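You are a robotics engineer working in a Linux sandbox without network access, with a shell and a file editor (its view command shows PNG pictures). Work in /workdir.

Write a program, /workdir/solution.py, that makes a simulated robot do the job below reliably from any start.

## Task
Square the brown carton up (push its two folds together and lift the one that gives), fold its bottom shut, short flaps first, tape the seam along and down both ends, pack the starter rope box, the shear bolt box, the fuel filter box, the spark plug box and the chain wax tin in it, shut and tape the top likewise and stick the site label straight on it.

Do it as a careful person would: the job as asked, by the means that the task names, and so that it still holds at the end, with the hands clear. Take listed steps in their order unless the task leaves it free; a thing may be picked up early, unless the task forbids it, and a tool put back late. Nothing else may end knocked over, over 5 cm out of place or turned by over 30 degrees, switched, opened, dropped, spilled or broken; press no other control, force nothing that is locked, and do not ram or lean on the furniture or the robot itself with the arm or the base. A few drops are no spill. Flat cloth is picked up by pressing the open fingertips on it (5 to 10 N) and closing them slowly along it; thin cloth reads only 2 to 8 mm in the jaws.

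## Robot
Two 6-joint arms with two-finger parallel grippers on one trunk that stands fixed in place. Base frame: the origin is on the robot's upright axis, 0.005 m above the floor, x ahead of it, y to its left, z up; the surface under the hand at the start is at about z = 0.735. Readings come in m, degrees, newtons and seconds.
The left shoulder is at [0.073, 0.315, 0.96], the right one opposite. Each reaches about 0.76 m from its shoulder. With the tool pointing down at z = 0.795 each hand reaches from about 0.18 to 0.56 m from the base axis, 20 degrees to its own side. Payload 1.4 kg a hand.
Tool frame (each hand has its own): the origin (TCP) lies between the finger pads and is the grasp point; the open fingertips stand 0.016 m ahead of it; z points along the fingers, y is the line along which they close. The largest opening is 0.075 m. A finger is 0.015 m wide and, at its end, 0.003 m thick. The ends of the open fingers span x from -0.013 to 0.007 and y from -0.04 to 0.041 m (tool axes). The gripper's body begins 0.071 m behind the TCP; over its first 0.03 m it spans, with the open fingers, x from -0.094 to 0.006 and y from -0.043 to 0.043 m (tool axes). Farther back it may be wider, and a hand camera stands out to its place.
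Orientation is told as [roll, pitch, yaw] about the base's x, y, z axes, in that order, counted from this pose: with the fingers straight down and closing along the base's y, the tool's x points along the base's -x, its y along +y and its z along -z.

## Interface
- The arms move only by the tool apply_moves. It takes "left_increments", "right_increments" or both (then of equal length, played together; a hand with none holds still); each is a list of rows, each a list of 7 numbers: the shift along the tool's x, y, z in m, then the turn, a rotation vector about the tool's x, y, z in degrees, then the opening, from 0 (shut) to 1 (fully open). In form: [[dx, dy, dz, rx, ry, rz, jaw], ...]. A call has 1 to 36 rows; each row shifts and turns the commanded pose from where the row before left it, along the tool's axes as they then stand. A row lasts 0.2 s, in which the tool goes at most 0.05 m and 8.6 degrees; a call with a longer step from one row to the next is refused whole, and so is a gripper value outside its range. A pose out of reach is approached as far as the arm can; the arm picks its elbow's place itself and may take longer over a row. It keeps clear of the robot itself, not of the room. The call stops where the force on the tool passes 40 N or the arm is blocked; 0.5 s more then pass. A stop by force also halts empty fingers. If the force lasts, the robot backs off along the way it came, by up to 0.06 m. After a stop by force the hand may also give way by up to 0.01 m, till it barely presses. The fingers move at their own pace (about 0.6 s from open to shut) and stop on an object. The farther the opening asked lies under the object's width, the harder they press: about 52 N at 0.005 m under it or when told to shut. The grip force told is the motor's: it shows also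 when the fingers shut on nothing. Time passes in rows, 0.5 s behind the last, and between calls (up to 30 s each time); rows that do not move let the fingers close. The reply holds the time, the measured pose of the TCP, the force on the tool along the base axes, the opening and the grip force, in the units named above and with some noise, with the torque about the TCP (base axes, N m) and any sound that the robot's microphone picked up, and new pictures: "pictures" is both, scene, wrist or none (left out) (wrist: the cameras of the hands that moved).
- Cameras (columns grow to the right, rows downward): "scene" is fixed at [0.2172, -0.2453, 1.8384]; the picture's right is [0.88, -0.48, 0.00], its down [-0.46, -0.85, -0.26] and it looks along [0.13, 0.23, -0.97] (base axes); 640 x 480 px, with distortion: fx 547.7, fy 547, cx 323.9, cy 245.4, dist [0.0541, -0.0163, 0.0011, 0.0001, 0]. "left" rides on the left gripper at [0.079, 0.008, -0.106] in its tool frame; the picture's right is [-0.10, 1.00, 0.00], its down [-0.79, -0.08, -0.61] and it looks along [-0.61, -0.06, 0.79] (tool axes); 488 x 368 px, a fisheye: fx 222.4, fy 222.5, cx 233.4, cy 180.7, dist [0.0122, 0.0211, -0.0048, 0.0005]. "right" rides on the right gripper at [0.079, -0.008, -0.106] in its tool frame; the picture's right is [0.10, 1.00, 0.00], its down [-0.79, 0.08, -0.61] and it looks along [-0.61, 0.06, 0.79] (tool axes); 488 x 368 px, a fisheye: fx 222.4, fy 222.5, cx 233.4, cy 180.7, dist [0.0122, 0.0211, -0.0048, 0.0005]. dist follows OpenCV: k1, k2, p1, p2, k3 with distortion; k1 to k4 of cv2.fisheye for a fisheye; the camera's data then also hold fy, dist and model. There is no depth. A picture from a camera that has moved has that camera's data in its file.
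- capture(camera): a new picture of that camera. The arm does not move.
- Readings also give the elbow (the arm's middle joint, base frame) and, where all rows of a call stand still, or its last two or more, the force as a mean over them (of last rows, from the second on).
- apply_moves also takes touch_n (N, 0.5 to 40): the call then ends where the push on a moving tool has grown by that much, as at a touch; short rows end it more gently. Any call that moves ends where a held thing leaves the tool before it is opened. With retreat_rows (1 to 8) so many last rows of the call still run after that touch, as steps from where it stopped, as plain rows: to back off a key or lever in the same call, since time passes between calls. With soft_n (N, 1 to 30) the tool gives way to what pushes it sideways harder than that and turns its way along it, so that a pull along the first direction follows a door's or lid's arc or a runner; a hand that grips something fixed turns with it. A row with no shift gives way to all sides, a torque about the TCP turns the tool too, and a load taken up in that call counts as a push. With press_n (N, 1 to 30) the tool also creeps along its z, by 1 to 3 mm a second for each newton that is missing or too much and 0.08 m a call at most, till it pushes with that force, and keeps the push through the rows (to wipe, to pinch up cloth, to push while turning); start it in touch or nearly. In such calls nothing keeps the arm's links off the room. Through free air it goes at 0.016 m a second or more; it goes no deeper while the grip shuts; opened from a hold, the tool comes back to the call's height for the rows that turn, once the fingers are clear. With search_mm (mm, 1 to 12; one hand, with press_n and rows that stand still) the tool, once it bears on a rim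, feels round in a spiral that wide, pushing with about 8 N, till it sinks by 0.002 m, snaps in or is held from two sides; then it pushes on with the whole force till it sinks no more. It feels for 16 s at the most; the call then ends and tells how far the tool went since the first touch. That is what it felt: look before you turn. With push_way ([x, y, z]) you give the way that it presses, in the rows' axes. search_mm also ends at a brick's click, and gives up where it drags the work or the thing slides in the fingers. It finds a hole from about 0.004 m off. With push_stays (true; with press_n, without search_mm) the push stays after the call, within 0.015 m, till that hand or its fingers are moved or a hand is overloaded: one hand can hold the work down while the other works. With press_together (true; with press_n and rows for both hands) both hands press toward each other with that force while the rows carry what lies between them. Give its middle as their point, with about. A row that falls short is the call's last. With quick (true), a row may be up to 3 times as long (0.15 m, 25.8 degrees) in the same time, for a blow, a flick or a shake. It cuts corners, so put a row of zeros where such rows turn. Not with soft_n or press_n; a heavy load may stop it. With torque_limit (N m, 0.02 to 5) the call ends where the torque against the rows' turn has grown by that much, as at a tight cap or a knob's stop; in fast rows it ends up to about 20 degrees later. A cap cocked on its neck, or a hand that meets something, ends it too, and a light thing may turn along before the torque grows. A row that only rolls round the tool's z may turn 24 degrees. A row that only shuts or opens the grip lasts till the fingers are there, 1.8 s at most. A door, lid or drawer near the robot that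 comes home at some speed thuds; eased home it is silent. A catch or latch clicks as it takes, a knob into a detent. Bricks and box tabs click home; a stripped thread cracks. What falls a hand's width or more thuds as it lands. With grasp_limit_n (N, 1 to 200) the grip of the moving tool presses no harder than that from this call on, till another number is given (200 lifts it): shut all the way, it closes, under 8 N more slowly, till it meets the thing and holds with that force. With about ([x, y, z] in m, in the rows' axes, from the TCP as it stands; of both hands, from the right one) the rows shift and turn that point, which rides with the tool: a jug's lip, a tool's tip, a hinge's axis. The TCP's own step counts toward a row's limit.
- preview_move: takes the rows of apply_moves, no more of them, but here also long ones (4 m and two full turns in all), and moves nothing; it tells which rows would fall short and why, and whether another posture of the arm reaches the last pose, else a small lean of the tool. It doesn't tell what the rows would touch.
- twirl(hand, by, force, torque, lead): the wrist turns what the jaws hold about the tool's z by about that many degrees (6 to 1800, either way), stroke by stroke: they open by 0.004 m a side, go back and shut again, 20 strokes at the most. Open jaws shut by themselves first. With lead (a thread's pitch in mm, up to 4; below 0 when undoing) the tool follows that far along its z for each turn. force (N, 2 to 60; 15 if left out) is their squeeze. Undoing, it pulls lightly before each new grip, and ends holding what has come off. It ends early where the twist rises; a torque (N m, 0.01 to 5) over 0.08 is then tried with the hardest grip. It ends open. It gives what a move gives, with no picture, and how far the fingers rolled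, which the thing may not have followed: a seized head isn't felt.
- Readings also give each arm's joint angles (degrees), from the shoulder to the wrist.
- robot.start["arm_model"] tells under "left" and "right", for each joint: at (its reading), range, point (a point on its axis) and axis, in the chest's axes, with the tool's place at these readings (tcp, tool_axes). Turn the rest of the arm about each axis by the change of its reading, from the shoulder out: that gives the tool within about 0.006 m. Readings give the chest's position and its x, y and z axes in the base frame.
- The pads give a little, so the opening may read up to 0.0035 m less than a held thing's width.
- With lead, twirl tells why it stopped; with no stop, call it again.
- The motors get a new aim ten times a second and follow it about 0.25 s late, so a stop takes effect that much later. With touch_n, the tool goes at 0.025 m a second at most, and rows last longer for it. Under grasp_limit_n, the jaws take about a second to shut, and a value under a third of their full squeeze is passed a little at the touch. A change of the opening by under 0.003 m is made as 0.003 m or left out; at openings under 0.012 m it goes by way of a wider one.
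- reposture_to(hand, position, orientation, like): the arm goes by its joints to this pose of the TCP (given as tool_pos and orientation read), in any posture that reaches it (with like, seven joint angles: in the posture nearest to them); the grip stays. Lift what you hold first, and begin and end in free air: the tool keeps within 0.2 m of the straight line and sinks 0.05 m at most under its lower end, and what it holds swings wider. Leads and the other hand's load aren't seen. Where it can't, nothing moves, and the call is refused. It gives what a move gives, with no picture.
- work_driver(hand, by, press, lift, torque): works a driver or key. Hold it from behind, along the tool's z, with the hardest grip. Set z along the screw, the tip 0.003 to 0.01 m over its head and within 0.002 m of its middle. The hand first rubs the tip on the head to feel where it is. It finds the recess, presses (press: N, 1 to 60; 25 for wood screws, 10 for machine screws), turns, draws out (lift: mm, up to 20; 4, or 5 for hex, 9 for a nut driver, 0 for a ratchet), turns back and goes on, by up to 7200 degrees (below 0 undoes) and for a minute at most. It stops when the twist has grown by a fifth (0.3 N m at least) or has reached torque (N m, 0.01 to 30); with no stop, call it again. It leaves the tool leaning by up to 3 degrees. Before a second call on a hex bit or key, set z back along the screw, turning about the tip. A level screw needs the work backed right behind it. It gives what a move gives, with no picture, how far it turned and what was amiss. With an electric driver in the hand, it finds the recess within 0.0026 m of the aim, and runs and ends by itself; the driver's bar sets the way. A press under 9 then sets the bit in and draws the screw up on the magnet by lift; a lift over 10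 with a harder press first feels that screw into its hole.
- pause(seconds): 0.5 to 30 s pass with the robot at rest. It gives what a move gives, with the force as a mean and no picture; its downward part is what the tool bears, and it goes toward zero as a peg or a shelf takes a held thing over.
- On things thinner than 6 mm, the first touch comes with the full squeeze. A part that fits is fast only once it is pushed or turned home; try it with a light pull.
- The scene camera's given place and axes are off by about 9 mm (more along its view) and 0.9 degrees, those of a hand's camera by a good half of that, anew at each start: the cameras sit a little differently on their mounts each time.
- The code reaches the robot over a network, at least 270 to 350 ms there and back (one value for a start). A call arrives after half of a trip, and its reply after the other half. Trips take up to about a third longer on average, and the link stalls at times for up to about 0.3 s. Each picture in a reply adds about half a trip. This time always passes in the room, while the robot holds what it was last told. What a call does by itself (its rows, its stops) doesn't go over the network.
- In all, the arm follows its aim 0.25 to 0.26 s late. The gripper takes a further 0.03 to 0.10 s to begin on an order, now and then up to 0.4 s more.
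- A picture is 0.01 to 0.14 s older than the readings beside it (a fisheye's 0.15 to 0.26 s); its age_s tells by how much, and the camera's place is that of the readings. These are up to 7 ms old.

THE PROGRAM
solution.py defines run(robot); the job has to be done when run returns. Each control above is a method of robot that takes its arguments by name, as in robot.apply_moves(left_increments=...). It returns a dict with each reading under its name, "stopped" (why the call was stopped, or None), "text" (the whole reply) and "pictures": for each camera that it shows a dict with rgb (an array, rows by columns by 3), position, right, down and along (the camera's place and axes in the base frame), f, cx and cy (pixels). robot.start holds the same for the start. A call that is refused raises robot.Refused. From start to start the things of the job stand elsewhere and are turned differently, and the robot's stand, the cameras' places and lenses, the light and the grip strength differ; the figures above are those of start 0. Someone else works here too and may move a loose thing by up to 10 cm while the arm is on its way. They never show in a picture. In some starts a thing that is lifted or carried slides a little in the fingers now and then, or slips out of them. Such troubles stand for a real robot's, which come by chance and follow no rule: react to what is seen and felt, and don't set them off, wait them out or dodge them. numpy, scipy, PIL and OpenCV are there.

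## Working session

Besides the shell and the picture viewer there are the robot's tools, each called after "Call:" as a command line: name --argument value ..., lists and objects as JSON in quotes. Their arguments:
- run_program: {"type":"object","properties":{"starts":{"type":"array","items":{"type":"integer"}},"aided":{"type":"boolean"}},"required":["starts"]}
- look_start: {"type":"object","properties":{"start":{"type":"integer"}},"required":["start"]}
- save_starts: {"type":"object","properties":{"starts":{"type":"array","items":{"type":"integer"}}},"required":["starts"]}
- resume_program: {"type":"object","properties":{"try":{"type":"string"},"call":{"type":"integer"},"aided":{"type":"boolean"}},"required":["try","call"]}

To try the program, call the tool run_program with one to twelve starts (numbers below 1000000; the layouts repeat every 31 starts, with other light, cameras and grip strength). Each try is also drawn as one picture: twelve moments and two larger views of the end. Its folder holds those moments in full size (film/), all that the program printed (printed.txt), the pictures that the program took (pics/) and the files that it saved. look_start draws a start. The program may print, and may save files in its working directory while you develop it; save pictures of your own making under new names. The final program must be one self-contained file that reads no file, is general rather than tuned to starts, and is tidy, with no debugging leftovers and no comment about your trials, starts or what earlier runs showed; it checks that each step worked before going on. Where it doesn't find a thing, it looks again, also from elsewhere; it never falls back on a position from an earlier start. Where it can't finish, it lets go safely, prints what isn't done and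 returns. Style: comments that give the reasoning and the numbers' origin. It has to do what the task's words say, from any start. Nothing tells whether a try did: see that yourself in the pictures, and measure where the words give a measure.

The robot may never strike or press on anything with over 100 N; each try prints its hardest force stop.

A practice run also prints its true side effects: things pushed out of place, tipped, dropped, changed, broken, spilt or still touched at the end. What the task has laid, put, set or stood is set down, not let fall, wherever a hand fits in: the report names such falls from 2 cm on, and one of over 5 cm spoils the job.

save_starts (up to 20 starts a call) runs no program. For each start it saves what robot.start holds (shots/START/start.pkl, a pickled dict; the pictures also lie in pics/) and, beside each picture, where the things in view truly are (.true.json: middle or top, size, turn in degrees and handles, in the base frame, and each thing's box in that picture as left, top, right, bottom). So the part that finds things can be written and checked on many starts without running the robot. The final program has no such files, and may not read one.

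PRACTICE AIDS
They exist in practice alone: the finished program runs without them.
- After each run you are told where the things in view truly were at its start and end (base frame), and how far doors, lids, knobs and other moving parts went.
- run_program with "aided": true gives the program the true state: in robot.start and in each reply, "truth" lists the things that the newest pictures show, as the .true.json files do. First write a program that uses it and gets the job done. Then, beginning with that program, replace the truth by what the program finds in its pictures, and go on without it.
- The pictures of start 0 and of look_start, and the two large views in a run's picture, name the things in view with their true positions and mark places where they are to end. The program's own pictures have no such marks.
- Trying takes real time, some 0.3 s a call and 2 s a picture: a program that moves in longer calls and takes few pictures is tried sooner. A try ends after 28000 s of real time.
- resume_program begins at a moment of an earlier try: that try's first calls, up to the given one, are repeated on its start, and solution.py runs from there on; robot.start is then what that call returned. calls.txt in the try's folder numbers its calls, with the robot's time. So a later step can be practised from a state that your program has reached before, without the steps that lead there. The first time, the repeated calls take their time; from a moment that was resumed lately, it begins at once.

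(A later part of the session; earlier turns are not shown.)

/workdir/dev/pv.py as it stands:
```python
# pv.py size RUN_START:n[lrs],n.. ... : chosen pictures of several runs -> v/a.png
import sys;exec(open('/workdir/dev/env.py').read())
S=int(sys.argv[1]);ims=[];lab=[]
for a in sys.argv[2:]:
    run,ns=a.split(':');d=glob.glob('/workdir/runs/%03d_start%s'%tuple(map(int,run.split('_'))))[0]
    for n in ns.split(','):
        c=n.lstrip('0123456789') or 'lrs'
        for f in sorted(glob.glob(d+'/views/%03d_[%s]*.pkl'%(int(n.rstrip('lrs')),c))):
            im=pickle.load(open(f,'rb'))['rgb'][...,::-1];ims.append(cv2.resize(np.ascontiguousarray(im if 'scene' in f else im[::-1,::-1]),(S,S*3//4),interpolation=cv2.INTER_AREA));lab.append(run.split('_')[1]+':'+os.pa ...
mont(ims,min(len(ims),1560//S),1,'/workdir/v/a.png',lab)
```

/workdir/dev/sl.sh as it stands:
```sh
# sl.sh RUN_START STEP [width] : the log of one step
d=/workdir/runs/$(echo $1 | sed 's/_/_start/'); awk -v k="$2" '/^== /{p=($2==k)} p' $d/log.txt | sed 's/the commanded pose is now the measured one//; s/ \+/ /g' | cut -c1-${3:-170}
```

```bash
cd /workdir && cat src/j_spots.py
```

```text
# ---------------------------------------------------------------- moving the carton

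# Each piece of work wants the carton at a spot of its own: with its long side pointing away from
# the robot, or across. A need is an arm's choice of paths for that work, in the carton's frame.
LENGTHWISE, CROSSWISE = 0, -90
Need = namedtuple("Need", "arm options load", defaults=(Load(),))
ENOUGH = 0.008
MOVE_COST = 0.01  # so much more room is worth moving the carton for


def turned_to(pose, yaw, period=180):
    """Of the poses that differ by half turns, or by quarter turns, the one nearest to a yaw."""
    return pose @ turn(Z, period * round((yaw - yaw_of(pose)) / period))


def ahead(pose):
    return turned_to(pose, 0, 90)


def options_at(spot, need):
    return [(cost, carried(spot, path)) for cost, path in need.options]


def room_at(spot, needs, blocks):
    spare = AMPLE
    for need in needs:
        if spare > 0:
            spare = min(spare, best_room(need.arm, options_at(spot, need), blocks, need.load))
    return spare


def score_at(spot, need, blocks):
    """The room for a need, less what the path costs that gives it."""
    return rate(options_at(spot, need), lambda path: room(need.arm, path, blocks)).score


def with_later(spare, spot, later, blocks):
    """Needs that could be met elsewhere count only once there is enough room for the others."""
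    return min(spare, max(room_at(spot, later, blocks), 0) + ENOUGH) if spare > ENOUGH else spare


def make_way(bench, keep_out, spot=np.eye(4), needs=(), things=None):
    """Put aside the loose things that lie in some blocks or leave no room for some needs."""
    staying = bench.fixtures()
    swept = [each for need in needs for each in swept_by(
        need.arm, best_path(need.arm, options_at(spot, need), staying, need.load) or [], need.load)]
    least = min(room_at(spot, needs, staying), ENOUGH)
    for thing in bench.loose if things is None else things:
        if thing.pose is None:
            continue
        if (distance_to(keep_out, balls_on(thing.blocks())) < ENOUGH
                or room_at(spot, needs, staying + thing.blocks()) < least):
            LOG('  park', thing.name)
            persist(put, bench, thing, parking_places(bench, thing, keep_out + swept))
        staying += thing.blocks()


def hull(carton, pose, margin):
    at, half = block(*carton.boxes[0], pose)
    return at, half + margin


def standing_room(bench, carton, poses, keep_free=(), overhang=0.02):
    """The room round the carton at each of some poses; it may overhang the table by a little."""
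    around = moved(np.array(poses), balls_on([block(*carton.boxes[0])]))
    return np.minimum(distance_to([*bench.fixtures(), *keep_free], around) - 0.005,
                      bench.on_table(around).min(1) + overhang)


def spots_for(bench, carton, yaw, keep_free=()):
    """Where the carton can stand. A spot costs more the farther off and the tighter it is, and for
    each loose thing that lies there."""
    spots = np.array([placed(x, y, 0, yaw + turned) for x in np.arange(0.28, 0.57, 0.02)
                      for y in np.arange(-0.3, 0.31, 0.025) for turned in range(-36, 37, 6)])
    spare = standing_room(bench, carton, spots, keep_free)
    spots, spare = spots[spare > 0.005], spare[spare > 0.005]
    costs = (np.maximum(AMPLE - spare, 0) + norm((spots - carton.pose)[:, :3, 3]) / 60
             + np.abs(wrap(yaw_of(spots) - yaw)) / 3e4)
    for thing in bench.loose:
        if thing.pose is not None:
            costs += (0.004 if thing is bench.gun else 0.002) * (distance_to([hull(carton, np.eye(4), 0.05)],
                                          moved(inv(spots), balls_on(thing.blocks()))) < 0)
    return list(zip(costs, spots))


def pinch_flap(bench, arm, path, grip):
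    """Go to a path's second aim and shut the jaws on a flap there. Returns the rest of the path."""
    bench.move({arm: path[:2]}, speed=0.08)
    DBG('astride')
    bench.shut(arm, grip)
    DBG('pinched')
    if not 0.001 < arm.gap < path[1].gap - 0.025:
        bench.move({arm: [path[1]] * 3 + path[:1]}, speed=0.08)
        raise Failed("the fingers missed the flap")
    return path[2:]


def rolling(carton, goal, angles, shares):
    """The carton's frames as it is tipped over its far lower edge and drawn part way to a goal."""
    start = ahead(carton.pose)
    far = apply(inv(start) @ carton.pose, carton.faces)[..., 0].max()
    edges = start @ shift(far), goal @ shift(-carton.body[2, 3])
    return np.array([between(*edges, share) @ turn(Y, angle) @ shift(-far) for angle, share in zip(angles, shares)])


def raising_paths(carton, goal, arm):
    """A hand pinches the lying carton's upper flap and swings it up. It cannot come in level, so
    its jaws grip lightly, and close as the flap turns in line with them. Until then it presses the
    lower edge on the table, or the carton would whip round and out of the jaws."""
    rim = shift(-HEIGHT / 2 - FLAP, -SHORT / 2 * cos(carton.corner), 2 * carton.body[2, 3] - CARD / 2)
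    angles = np.array([0, 0, 0, 0, 10, 20, 32, 45, 57, 68, 79, 90, 90, 90, 90, 90, 90])
    gaps = np.array([1, 1, *[0] * 11, 1, 1, 1, 1])
    for dip, in_line in ((20, 20), (32, 20), (44, 20), (55, 32)):
        askew = dip * np.maximum(1 - angles / in_line, 0)
        across = 0.026 * sin(askew) / cos(askew)  # how much of the opening the flap takes up
        rolled = rolling(carton, goal, angles, np.interp(angles, [in_line, 75], [0, 1])) @ rim
        presses = rolled[:, :3, :3] @ [2, 0, -2.3] * ((angles > 0) & (angles <= in_line))[:, None]
        rolled[0] = rolled[0] @ shift(-0.04)
        rolled[2:-5, 2, 3] += 0.004
        rolled[-1, 2, 3] += 0.055
        frames = rolled @ turn(Y, askew - 90) @ np.array([shift(width / 2) for width in across])
        for pitch, along in itertools.product((25, 40, 10, 50), (0, 0.035, -0.035)):
            yield (dip - 20) / 4000 + abs(pitch - 25) / 1e4 + abs(along) / 20, list(map(
                Aim, frames @ hand([0, along, -0.026], -90 * arm.side, pitch), gaps * (across + 0.037), presses))


def pinching_needs(bench, carton, frame):
    """How either hand begins to raise the lying carton, told in some frame."""
    return [Need(arm, [(cost, carried(inv(frame), path[:7]))
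                       for cost, path in raising_paths(carton, ahead(carton.pose), arm)]) for arm in bench.arms]


def astride(hinge, arm, place, push, pitch, lean, gap):
    """Open jaws that push inward and down with the outer pad; the fingers' shells would slip."""
    return touching(hinge, place * [1, arm.side, 1], turn(X, -arm.side * lean) @ hand(0 * Z, 0, pitch),
                    [0.006, arm.side * gap / 2, TIP], [0, -arm.side * push[0], -push[1]], gap)


def clasping_paths(frames, arm, width=SHORT):
    """Both hands hold the carton between their outer pads, just under its upper edges, and take the
    point between them through some frames. Under a squeeze of 9 N the soft wrists would buckle."""
    # How far the pads are out and up from where they hold, and the squeeze.
    closing = [(0.012, 0.06, 0), (0.012, 0, 0), (0, 0, 0)]
    stages = [*((frames[0], *stage) for stage in closing), *((frame, 0, 0, 5) for frame in frames),
              *((frames[-1], *stage) for stage in closing[::-1])]
    for pitch, lean in itertools.product((15, 28, 3, 40), (48, 57)):
        yield abs(pitch - 15) / 1e4 + (lean - 48) / 3000, [
            astride(frame, arm, np.array([0, width / 2 + CARD + out, up]), (squeeze, -0.1 * squeeze), pitch, lean, OPENING)
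            for frame, out, up, squeeze in stages]


def tipping_paths(carton, goal, arm):
    """Lifted by its near upper corner, the standing carton swings under that by its own weight.
    It is then let down over the edge that is lowest."""
    corner = np.array([-LONG / 2 - CARD + 0.022, 0, carton.top[2, 3] + CARD - 0.022])
    start, edge = ahead(carton.pose) @ shift(*corner), goal @ shift(-carton.body[2, 3])
    return clasping_paths([start, start, *(
        edge @ shift(*apply(turn(Y, angle), corner - (LONG / 2 + CARD) * X) + lift * Z)
        for angle, lift in ((54, 0.004), (63, 0.002), (72, 0), (81, 0), (90, -0.002), (90, -0.002)))], arm)


def tipping_needs(bench, carton, goal=None):
    """What each hand has to do to tip the carton, about where it is or toward a goal."""
    paths_for = tipping_paths if carton.stands else raising_paths
    return [Need(arm, list(paths_for(carton, ahead(carton.pose if goal is None else goal), arm)))
            for arm in bench.arms]


def tip_over(bench, yaw, later=()):
    """Roll the carton a quarter turn away from the robot: both hands lay it down, one raises it."""
    carton, blocks = bench.carton, bench.fixtures()
    tipped = carton.tipped(ahead(carton.pose))
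    raising = tipping_needs(bench, tipped.at(np.eye(4)))

    def needs_for(spot, arms):
        return [need for need in tipping_needs(bench, carton, spot) if need.arm in arms]

    def room_for(plan):
        spare = room_at(np.eye(4), needs_for(*plan), blocks)
        if spare > 0 and carton.stands:
            return min(spare, max(room_at(plan[0], [need], blocks) for need in raising))
        return with_later(spare, plan[0], later, blocks)

    teams = [(0, bench.arms)] if carton.stands else [
        (AMPLE - score, [need.arm]) for need in pinching_needs(bench, carton, np.eye(4))
        for score in [score_at(np.eye(4), need, blocks)] if score > -0.002]
    spots = [(cost + abs(change[5]) / 1e4, spot) for cost, spot in spots_for(bench, tipped, yaw)
             for change in [change_of(ahead(carton.pose), ahead(spot))] if norm(change[:2]) < 0.16 and abs(change[5]) < 25]
    plans = [(cost + extra, (spot, arms)) for cost, spot in spots for extra, arms in teams]
    plan = rate(plans, room_for).option
    if not plan and not carton.stands:
        make_raisable(bench)
    spot, arms = needed(plan, "tip the carton")
    LOG('  tip', spot[:2, 3], int(yaw_of(spot)), [arm.name for arm in arms], room_for((spot, arms)))
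    make_way(bench, [hull(carton, carton.pose, 0), hull(tipped, spot, 0.025)], needs=needs_for(spot, arms))
    paths = bench.reach_for_carton(lambda arm: needs_for(spot, [arm])[0].options, "tip the carton", arms)
    if not carton.stands:
        paths = {arm: pinch_flap(bench, arm, path, 10) for arm, path in paths.items()}
    try:
        bench.move(paths, speed=0.07)
    except Failed as trouble:
        print(f"While tipping the carton, {trouble}.")
        recover(bench)
    if not bench.carton_became(carton.tipped(ahead(spot))):
        raise Failed("the carton did not tip over")


def way_to(bench, goal):
    """Poses that lead the standing carton to a goal, if need be in a bow round what is fixed."""
    carton, shares = bench.carton, np.linspace(0, 1, 9)
    straight = [between(carton.pose, goal, share) for share in shares]
    ways = [(np.hypot(x, y) / 20, [shift(x * sin(180 * share), y * sin(180 * share)) @ pose
                                   for share, pose in zip(shares, straight)])
            for x, y in itertools.product((0, -0.025, 0.025, -0.05, 0.05), repeat=2)]
    return rate(ways, lambda way: standing_room(bench, carton, way[1:], overhang=0.07).min() + 0.005).option


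def turning_paths(tops, sides):
    """A hand pinches an upright long flap and takes the carton's top through some poses."""
    for side, along, back, pitch in itertools.product(sides, (0, 0.03, -0.03), (0, 180), (25, 10, 40)):
        grasp = hand([along, side * (SHORT + CARD) / 2, 0.04], back, pitch)
        first, last = tops[0] @ grasp, tops[-1] @ grasp
        yield abs(along) / 20 + abs(pitch - 25) / 1e4, [
            Aim(shift(z=0.09) @ first, 0.04), Aim(first, 0.04),
            *(Aim(shift(z=0.004) @ top @ grasp, 0) for top in tops),
            Aim(last, 0), *[Aim(last, 0.04)] * 3, Aim(shift(z=0.08) @ last, 0.04)]


def drag_toward(bench, goal, sides):
    """Take the standing carton by a long flap, as far toward a goal as one grasp will go."""
    carton = bench.carton
    ways = list(filter(None, (way_to(bench, goal @ turn(Z, half)) for half in (0, 180))))

    def best(blocks):
        options = [(cost + abs(change_of(way[0], way[-1])[5]) / 1e4 + extra, (arm, path, way[:count]))
                   for way in ways for count, extra in ((9, 0), (7, 0.01), (5, 0.011), (3, 0.02))
                   for cost, path in turning_paths([pose @ shift(z=carton.top[2, 3])
                                                    for pose in [carton.pose, *way[1:count]]], sides)
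                   for arm in bench.free_arms()]
        return choose(options, lambda option: room(*option[:2], blocks), "turn the carton")

    arm, path, way = best(bench.fixtures())
    ways = [way]
    make_way(bench, [hull(carton, pose, 0.01) for pose in way[1:]] + [hull(carton, goal, 0.02)])
    (arm, path), = bench.reach_for(carton, lambda: dict([best(bench.obstacles(carton))[:2]])).items()
    rest = pinch_flap(bench, arm, path, 30)
    try:
        bench.move({arm: rest}, speed=0.08)
    finally:
        carton.pose = upright(arm.pose @ inv(path[1].pose) @ carton.pose)
    bench.find(carton, bench.look())


def carrying_paths(carton, poses, arm):
    """By its upper edges, however it rests; an open tube may lean to one side."""
    tube = np.allclose(carton.tilt, turn(X, 90))
    middle = shift(0, -tube * SHORT / 2 * cos(carton.corner),
                   carton.top[2, 3] - 0.014 if carton.stands else 2 * carton.body[2, 3] - 0.018)
    return clasping_paths([ahead(pose) @ middle for pose in poses], arm, LONG if tube else SHORT)


def lift_to(bench, goal):
    """With no upright long flap to take it by, both hands carry the carton."""
    carton = bench.carton
    way = needed(way_to(bench, turned_to(goal, yaw_of(carton.pose))), "carry the carton")
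    make_way(bench, [hull(carton, pose, 0.015) for pose in way[1:]])
    bench.move(bench.reach_for_carton(lambda arm: carrying_paths(carton, [carton.pose, *way[1:]], arm),
                                      "carry the carton"), speed=0.06)
    carton.pose = way[-1]
    bench.find(carton, bench.look())


def make_raisable(bench):
    """Carry the lying carton to where a hand gets at its upper flap."""
    carton, blocks = bench.carton, bench.fixtures()
    pinches = pinching_needs(bench, carton, carton.pose)

    def room_for(pose):
        spare = min(best_room(arm, carrying_paths(carton, [pose], arm), blocks) for arm in bench.arms)
        return min(spare, max(score_at(pose, need, blocks) for need in pinches)) if spare > 0 else spare

    spots = spots_for(bench, carton, yaw_of(carton.pose) - yaw_of(ahead(carton.pose)))
    lift_to(bench, choose(spots, room_for, "raise the carton"))


def bring(bench, yaw, needs, later=(), keep_free=(), at_cost=1.0):
    """Get the standing carton to a spot that suits some needs, and if it can later ones too.
    It takes up blocks that are to be kept free only at some cost."""
    carton, blocks = bench.carton, bench.fixtures()

    def room_for(spot):
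        return with_later(room_at(spot, needs, blocks), spot, later, blocks)

    for moves in range(6):
        here = turned_to(carton.pose, yaw)
        spots = [(cost + extra + MOVE_COST * (1 + moves / 2), spot) for extra, free in ((0, keep_free), (at_cost, ()))
                 for cost, spot in spots_for(bench, carton, yaw, free)]
        if abs(wrap(yaw_of(here) - yaw)) < 42:
            spots += [(extra, here) for extra, free in ((0, keep_free), (at_cost, ()))
                      if standing_room(bench, carton, [here], free)[0] > -0.005]
        spot = choose(spots, room_for, "work at the carton")
        LOG('  spot', spot[:2, 3], int(yaw_of(spot)), room_for(spot), 'here' if spot is here else '')
        if spot is here:
            return make_way(bench, [], here, needs)
        for thing in filter(None, [arm.load.thing for arm in bench.arms]):
            put(bench, thing, parking_places(bench, thing, [hull(carton, spot, 0.03)]))
        sides = [side for side in (1, -1) if carton.flaps[1 + side] < 25]
        if sides:
            drag_toward(bench, spot, sides)
        else:
            lift_to(bench, spot)
    raise Failed("the carton does not get to where the hands can work at it")
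```

```bash
cd /workdir && cat src/h_carrying.py && cat src/z_run.py
```

```text
# ---------------------------------------------------------------- taking and putting down

def persist(step, bench, *arguments):
    """Do a step that starts from what it sees; try again if it fails."""
    for tries_left in range(5, -1, -1):
        try:
            return step(bench, *arguments)
        except Failed as trouble:
            recover(bench)
            if not tries_left:
                raise
            print(f"Once more, since {trouble}.")


def recover(bench):
    """Get both hands into free air, and look for what has slipped out of them."""
    lost = [release(arm) for arm in bench.arms if arm.load.thing and has_slipped(arm)]
    bench.withdraw()
    for arm in bench.arms:  # in case the trouble came from that
        arm.astray = arm.astray or norm(arm.miss) > 0.008
    for thing in lost:
        search(bench, thing, bench.look())


def search(bench, thing, views):
    """Find a thing that has fallen. Only in the carton can it be hidden."""
    try:
        bench.find(thing, views)
    except Failed:
        if thing not in bench.goods or not bench.carton.holds(thing.pose):
            raise
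        print(f"The {thing.name} was last held over the carton, and is not to be seen outside it.")


def has_slipped(arm):
    return arm.gap < arm.load.thing.width - 0.012


def release(arm):
    """Note that an arm's load now lies below where it was held."""
    thing, pose = arm.load.thing, arm.pose @ arm.load.seat
    thing.take([*pose[:2, 3], yaw_of(pose)])
    arm.load = Load()
    return thing


def best_grasp(bench, thing, room_after=lambda load: AMPLE):
    """The path to a grasp for which room_after(load) says that the thing can be put down."""
    blocks = bench.obstacles(thing)

    def room_for(path):
        spare = room(thing.arm, path, blocks)
        return min(spare, room_after(thing.as_load(path[-1].pose))) if spare > 0 else spare

    return rate(thing.grasps(), room_for).option


def take(bench, thing, room_after):
    """Grasp and lift a thing, unless it is held already."""
    arm = thing.arm
    if arm.load.thing is thing:
        return
    path = bench.reach_for(thing, lambda: {
        arm: needed(best_grasp(bench, thing, room_after), f"take the {thing.name}")})[arm]
    bench.move({arm: path}, speed=0.06)
    if norm(arm.miss) < 0.012:
        bench.shut(arm, thing.grip)
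    LOG('  take', thing.name, STATE(bench, [arm]))
    if abs(arm.gap - thing.width) > 0.007:
        bench.move({arm: [path[-1]] * 2 + path[::-1]}, speed=0.06)
        raise Failed(f"the grasp missed the {thing.name}")
    thing.home = thing.pose if thing.home is None else thing.home
    # As far as the hand has missed its aim along the jaws' line, they have centred the thing.
    missed = nudge(change_of(path[-1].pose, arm.pose) * [1, 0, 1, 0, 1, 0])
    arm.load, thing.pose = thing.as_load(path[-1].pose @ missed), None
    bench.move({arm: [Aim(shift(z=0.05) @ path[-1].pose)]}, speed=0.06)


def check_hold(arm):
    if has_slipped(arm):
        raise Failed(f"the {arm.load.thing.name} has slipped out")


def gauge(bench, arm):
    """See how a load sits in the jaws: it may have slid or swivelled between them. So near by, the
    camera's own error shows too, as a shift across the jaws."""
    def pose(v):
        return arm.pose @ nudge([*v[:3], 0, v[3], 0]) @ arm.load.seat

    thing, (view,) = arm.load.thing, bench.look([arm])
    check_hold(arm)
    del view.loads[arm]
    near, far = (fit([view], lambda v: {thing.colour: apply(pose(v), thing.faces)}, np.zeros(4),
                     [0.006, 0.003, 0.006, 6], reaches) for reaches in (FROM_AFAR[4:], FROM_AFAR))
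    found = far if far.match > near.match + 0.1 else near  # far edges may be the background's
    LOG('  gauge #%d' % G.n, thing.name, found.values[[0, 2, 3]] * [1e3, 1e3, 1], found.match, found.shown, found is far)
    if found.match > 0.5:
        arm.load = thing.as_load(arm.pose, pose(found.values * [1, 0, 1, 1]))


def lowering(pose, load):
    """The path that sets a load down at a pose, with the gap to which the jaws will open."""
    return [Aim(shift(z=height) @ pose @ inv(load.seat), min(load.thing.width + 0.02, OPENING))
            for height in (0.06, 0.01, -0.001)]


def held(path):
    """A path with the jaws left as they are."""
    return [aim._replace(gap=None) for aim in path]


def set_down(bench, arm, path):
    """Follow a path with the jaws shut, open them at its end and go back along it."""
    bench.move({arm: held(path)}, speed=0.06)
    LOG('  down', STATE(bench, [arm]))
    for aside in ((-0.005, 0.007), (0, -0.014), (0.005, 0.007)):
        if arm.miss[2] > 0.014:  # it has landed on an edge
            path = [aim._replace(pose=aim.pose @ shift(*aside)) for aim in path]
            bench.move({arm: held(path[-3:])}, speed=0.06)
            LOG('  down again', STATE(bench, [arm]))
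    if arm.miss[2] > 0.03:
        bench.move({arm: held(path[::-1])}, speed=0.08)
        raise Failed(f"the {arm.load.thing.name} does not get down to its place")
    check_hold(arm)
    release(arm)
    bench.move({arm: [path[-1]] * 2 + path[::-1]}, speed=0.08)


def parking_places(bench, thing, keep_out=(), grasp=None):
    """Free places for a thing; they cost least where it is easily taken again, far from the carton."""
    arm, blocks = thing.arm, bench.obstacles(thing) + [hull(bench.carton, bench.carton.pose, 0.015)]
    places = np.array([placed(*arm.shoulder[:2, 3], thing.height, way * arm.side) @ placed(far, 0, 0, yaw)
                       for way in range(-45, 91, 3) for far in np.arange(0.2, 0.63, 0.02) for yaw in (0, -35, 35)])
    around = moved(places, balls_on([block(*box) for box in thing.boxes]))
    places = places[(bench.on_table(around).min(1) > 0.015) & (distance_to(blocks, around) > 0.03)
                    & (distance_to(keep_out, around) > 0.025)]
    q, margin = arm.joints_for(places @ (thing.grasp() if grasp is None else grasp))
    spare = np.minimum(0.001 * margin, distance_to(bench.obstacles(thing), arm_balls(arm.links(q), OPENING)))
    costs = (0.006 * (spare < 0.005) + 0.001 * np.clip(14 - margin, 0, 14) + np.clip(AMPLE - spare, 0, AMPLE) / 4
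             + np.maximum(0.36 - norm((places - bench.carton.pose)[:, :3, 3]), 0) / 50)
    return list(zip(costs, places))


def put(bench, thing, places, regrasp=True):
    """Put a thing at the best of some (cost, pose) places."""
    arm, blocks = thing.arm, bench.obstacles(thing)

    def best_place(load):
        return rate(places, lambda pose: room(arm, lowering(pose, load), blocks, load))

    (take_for if regrasp else take)(bench, thing, lambda load: best_place(load).room)
    path = lowering(needed(best_place(arm.load).option, f"put the {thing.name} down"), arm.load)
    bench.approach({arm: held(path)})
    set_down(bench, arm, path)
    bench.find(thing, bench.look([arm]))


def best_drawing(thing, blocks):
    return rate(thing.drawing_paths(),
                lambda path: room(thing.arm, path, blocks, thing.as_load(path[1].pose, thing.pose))).option


def access_to(thing, blocks):
    """The blocks that an arm sweeps to grasp a thing, or else to draw it nearer."""
    path = best_path(thing.arm, thing.grasps(), blocks) or best_drawing(thing, blocks)
    return swept_by(thing.arm, path, thing.as_load(path[1].pose, thing.pose)) if path else []


def get_at(bench, thing):
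    """For a thing that cannot be grasped: put aside what is in the way, or draw the thing nearer."""
    arm = thing.arm
    others = [other for other in bench.loose if other.pose is not None and best_grasp(bench, other)]
    make_way(bench, access_to(thing, bench.obstacles(thing, *others)), things=others)
    if best_grasp(bench, thing):
        return
    paths = bench.reach_for(thing, lambda: {
        arm: needed(best_drawing(thing, bench.obstacles(thing)), f"reach the {thing.name}")})
    LOG('  draw', thing.name)
    bench.move(paths, speed=0.05, grasp_limit_n=200)
    thing.pose = paths[arm][-1].pose @ inv(paths[arm][0].pose) @ thing.pose
    bench.find(thing, bench.look([arm]))


def take_for(bench, thing, room_after):
    """Take a thing by a grasp that suits some work. If it lies or is held such that there is none,
    it is first put where it can be taken better."""
    arm = thing.arm
    if arm.load.thing not in (None, thing):
        put(bench, arm.load.thing, parking_places(bench, arm.load.thing))
    for _ in range(3):
        if not arm.load.thing and not best_grasp(bench, thing):
            get_at(bench, thing)
    if room_after(arm.load) <= 0 if arm.load.thing else not best_grasp(bench, thing, room_after):
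        LOG('  regrasp', thing.name)
        grasp = choose([(k / 1000, thing.grasp(pitch)) for k, pitch in enumerate(thing.pitches)],
                       lambda grasp: room_after(thing.as_load(grasp, np.eye(4))), f"handle the {thing.name}")
        put(bench, thing, parking_places(bench, thing, grasp=grasp), regrasp=False)
    take(bench, thing, room_after)


# ---------------------------------------------------------------- the job

def stand_up(bench):
    if not bench.carton.stands:
        if bench.carton.corner < SQUARE_ENOUGH:
            square_up(bench)
        tip_over(bench, CROSSWISE, later=flap_needs(bench, FLAP + HEIGHT, True))


def fold_short_flaps(bench):
    bring(bench, CROSSWISE, flap_needs(bench, bench.carton.top[2, 3], True))
    push_flaps(bench, lambda arm: overfolding_paths(ahead(bench.carton.top), arm), fold_flaps(bench), 92)


def fold_long_flaps(bench, last):
    """At a spot that suits the taping too, and if it can what comes after that."""
    height = bench.carton.top[2, 3]
    bring(bench, LENGTHWISE, taping_needs(bench, height) + flap_needs(bench, height, False),
          label_needs(bench, height) if last else tipping_needs(bench, bench.carton.at(np.eye(4)).shut()),
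          bench.gun.blocks_at_home() * last, 1.3 * MOVE_COST)
    fold_flaps(bench)


def turn_over(bench):
    carton = bench.carton
    if carton.taped and carton.stands:
        bring(bench, LENGTHWISE, tipping_needs(bench, carton.at(np.eye(4))))
        tip_over(bench, LENGTHWISE)
    if not carton.stands:
        tip_over(bench, LENGTHWISE)


def stand_clear(bench):
    for thing in filter(None, [arm.load.thing for arm in bench.arms]):
        put(bench, thing, [(-AMPLE, thing.home), *parking_places(bench, thing)])
    bench.travel({arm: Aim(arm.links(SURVEY[2])[-1], 0.03) for arm in bench.arms})


STEPS = [("look round", Bench.survey),
         ("square the carton up", square_up),
         ("stand it on end", stand_up),
         ("fold the bottom's short flaps", fold_short_flaps),
         ("fold the bottom's long flaps", fold_long_flaps, False),
         ("tape the bottom", tape_seam),
         ("lay the tape gun down", lay_gun_down, True),
         ("turn the carton over", turn_over),
         *((f"pack the {name}", lambda bench, k: pack(bench, bench.goods[k]), k) for k, name in enumerate(GOODS)),
         ("fold the top's short flaps", fold_short_flaps),
         ("fold the top's long flaps", fold_long_flaps, True),
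         ("tape the top", tape_seam),
         ("put the tape gun back", lay_gun_down, False),
         ("lay the label on", lay_label),
         ("press it down", press_label),
         ("take the hands away", stand_clear)]


def run(robot):
    bench = Bench(robot)
    for k, (_, step, *arguments) in enumerate(STEPS):
        try:
            persist(step, bench, *arguments)
        except Failed as trouble:
            print(f"Giving up, since {trouble}. Not done:", "; ".join(name for name, *_ in STEPS[k:]))
            with contextlib.suppress(Failed):
                stand_clear(bench)
            return
```

```bash
cd /workdir && sh dev/sl.sh 145_133 2 160 | head -70; sh dev/sl.sh 145_121 7 160 | head -70
```

```text
== 2 stand it on end #41 t=125 cpu=21
 fit #43 carton [ 0.447 -0.157] [-67 86 0 0 0 -1] m0.67 790 d[-4 2 0] lw=87 brown=[0.455, -0.151] -67
 fit #45 carton NO [ 0.448 -0.084] [-113 78 0 0 0 -1] m0.08 628 d[-12 66 -5] lw=87 brown=[0.436, -0.098] -80
 fit #45 carton [ 0.427 -0.091] [ 8 67 -3 0 -1 -1] m0.77 692 d[-33 59 116] lw=87 brown=[0.436, -0.098] -80
 FAILED #45 there is no room to tip the carton
 FAILED #47 there is no room to square the carton up
 FAILED #49 there is no room to square the carton up
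 FAILED #51 there is no room to square the carton up
 FAILED #53 there is no room to square the carton up
 FAILED #55 there is no room to square the carton up
needed:1232 <- choose_path:1249 <- <lambda>:1464 <- reach_for:1446 <- reach_for_carton:1463 <- square_up:1868 <- stand_up:2657 <- persist:1517 <- run:2805
 > fail #58 t=181 |l e[-1 1 -5] 0d F[0 0 0] g74 |r e[-1 1 1] 0d F[ 2 -1 0] g74 lw=87 brown=[0.436, -0.098] -80
== 7 turn the carton over #148 t=581 cpu=137
 spot [ 0.414 -0.023] 18 0.015 here
 tip [0.42 0.025] 18 ['left', 'right'] 0.015
 fit #150 carton [ 0.416 -0.02 ] [-162 91 90 90 90 90] m0.87 1098 d[ 2 4 -1] bbf=90 fbf=90 lbf=97 rbf=94 brown=[0.397, 0.051] -163
 became 0.7745 0.3452
 fit #154 carton [0.424 0.021] [22 90 90 90 90 90] m0.77 1402 d[ 4 -4 4] bbf=90 fbf=90 rbf=94 brown=[0.403, 0.094] 111
 tip [0.4 0.05] 0 ['right'] 0.015
 fit #157 carton [0.423 0.018] [21 90 90 90 90 90] m0.68 1115 d[ 0 -3 -1] bbf=90 fbf=90 rbf=94 brown=[0.403, 0.094] 111
 > astride #158 t=620 |l e[-4 -2 -2] 0d F[-3 -1 -1] g75 |r e[ 0 0 -3] 1d F[-3 -1 0] g52 bbf=90 fbf=90 rbf=94 brown=[0.403, 0.094] 111
 > pinched #160 t=624 |l e[-4 -2 -2] 0d F[-2 0 -2] g75 |r e[5 3 5] 2d F[-2 0 0] g13 bbf=90 fbf=90 rbf=94 rtf=-5 brown=[0.405, 0.095] 99
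 !! #161 {'stopped': 'stopped in row 6 (right hand): the held thing left the tool; '} |l e[-4 -2 -2] 0d F[0 0 1] g75 |r e[40 15 43] 10d F[1 0 0] g3
 FAILED #163 a move ended early (stopped in row 6 (right hand): the held thing left the tool; )
 became 0.1608 0.3037
 fit #167 carton NO [0.45 0.017] [34 90 90 90 90 90] m0.30 946 d[27 0 13] bbf=90 fbf=90 rbf=93 rtf=-38 brown=[0.484, 0.032] -113
 fit #167 carton NO [0.45 0.017] [34 90 90 90 90 90] m0.30 946 d[27 0 13] bbf=90 fbf=90 rbf=93 rtf=-38 brown=[0.484, 0.032] -113
 !! #169 {'stopped': 'stopped in row 5 (right hand): the held thing left the tool; '} |l e[0 1 0] 0d F[ 2 -1 1] g75 |r e[11 0 50] 3d F[-1 1 -2] g36
 FAILED #171 a move ended early (stopped in row 5 (right hand): the held thing left the tool; )
 fit #173 carton NO [0.402 0.012] [39 90 90 90 90 90] m0.15 1090 d[-22 -6 18] bbf=90 fbf=90 rbf=92 rtf=-18 brown=[0.286, 0.108] 147
 fit #173 carton NO [0.353 0.029] [-32 90 90 90 90 90] m0.50 1434 d[-70 11 -53] bbf=90 fbf=90 rbf=92 rtf=-18 brown=[0.286, 0.108] 147
 fit #175 carton NO [0.344 0.066] [57 90 90 90 90 90] m0.50 1171 d[-80 49 36] bbf=90 fbf=90 rbf=92 rtf=-18 brown=[0.286, 0.108] 147
 fit #175 carton NO [0.344 0.066] [57 90 90 90 90 90] m0.50 1171 d[-80 49 36] bbf=90 fbf=90 rbf=92 rtf=-18 brown=[0.286, 0.108] 147
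 fit #191 carton NO [ 0.41 -0.007] [22 90 90 90 90 90] m0.19 2437 d[-13 -25 2] bbf=90 fbf=90 lbf=95 lw=92 brown=[0.286, 0.108] 147
 fit #191 carton NO [0.354 0.028] [-32 90 90 90 90 90] m0.39 1411 d[-69 10 -53] bbf=90 fbf=90 lbf=95 lw=92 brown=[0.286, 0.108] 147
 FAILED #191 the carton is nowhere to be seen
 tip [0.4 0.05] 0 ['right'] 0.015
 fit #196 carton NO [0.393 0.031] [29 90 90 90 90 90] m0.11 1339 d[-30 13 8] bbf=90 fbf=90 rbf=92 rtf=-18 brown=[0.286, 0.109] 147
 fit #196 carton NO [0.393 0.031] [29 90 90 90 90 90] m0.11 1339 d[-30 13 8] bbf=90 fbf=90 rbf=92 rtf=-18 brown=[0.286, 0.109] 147
 fit #196 carton NO [0.355 0.023] [-25 90 90 90 90 90] m0.33 1446 d[-68 5 -46] bbf=90 fbf=90 rbf=92 rtf=-18 brown=[0.286, 0.109] 147
 fit #200 carton NO [0.368 0.017] [19 90 90 90 90 90] m0.16 1487 d[-56 -1 -2] bbf=90 fbf=90 rbf=92 rtf=-18 brown=[0.286, 0.109] 147
 fit #200 carton NO [0.352 0.029] [-31 90 90 90 90 90] m0.49 1412 d[-72 11 -52] bbf=90 fbf=90 rbf=92 rtf=-18 brown=[0.286, 0.109] 147
 fit #202 carton NO [0.344 0.066] [57 90 90 90 90 90] m0.41 1120 d[-79 49 36] bbf=90 fbf=90 rbf=92 rtf=-18 brown=[0.286, 0.109] 147
 fit #202 carton NO [0.344 0.066] [57 90 90 90 90 90] m0.41 1120 d[-79 49 36] bbf=90 fbf=90 rbf=92 rtf=-18 brown=[0.286, 0.109] 147
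 fit #218 carton NO [ 0.41 -0.007] [22 90 90 90 90 90] m0.21 2410 d[-13 -24 1] bbf=90 fbf=90 lbf=95 lw=92 brown=[0.286, 0.109] 147
 fit #218 carton NO [0.353 0.03 ] [-31 90 90 90 90 90] m0.45 1552 d[-70 12 -52] bbf=90 fbf=90 lbf=95 lw=92 brown=[0.286, 0.109] 147
 FAILED #218 the carton is nowhere to be seen
_fi:2790 <- find:1440 <- reach_for:1451 <- reach_for_carton:1463 <- tip_over:2078 <- turn_over:2681 <- persist:1517 <- run:2805
 > fail #219 t=770 |l e[0 0 1] 0d F[2 0 1] g75 |r e[0 0 0] 0d F[2 0 1] g53 bbf=90 fbf=90 rbf=92 rtf=-18 brown=[0.286, 0.109] 147
```

```bash
cd /workdir && python3 dev/pv.py 390 145_121:157,167,173 && ls runs 2>/dev/null | tail -3; ls -d */145_start121* 145_start121* 2>/dev/null
```

```text
145_start132
145_start133
145_start137
runs/145_start121
```

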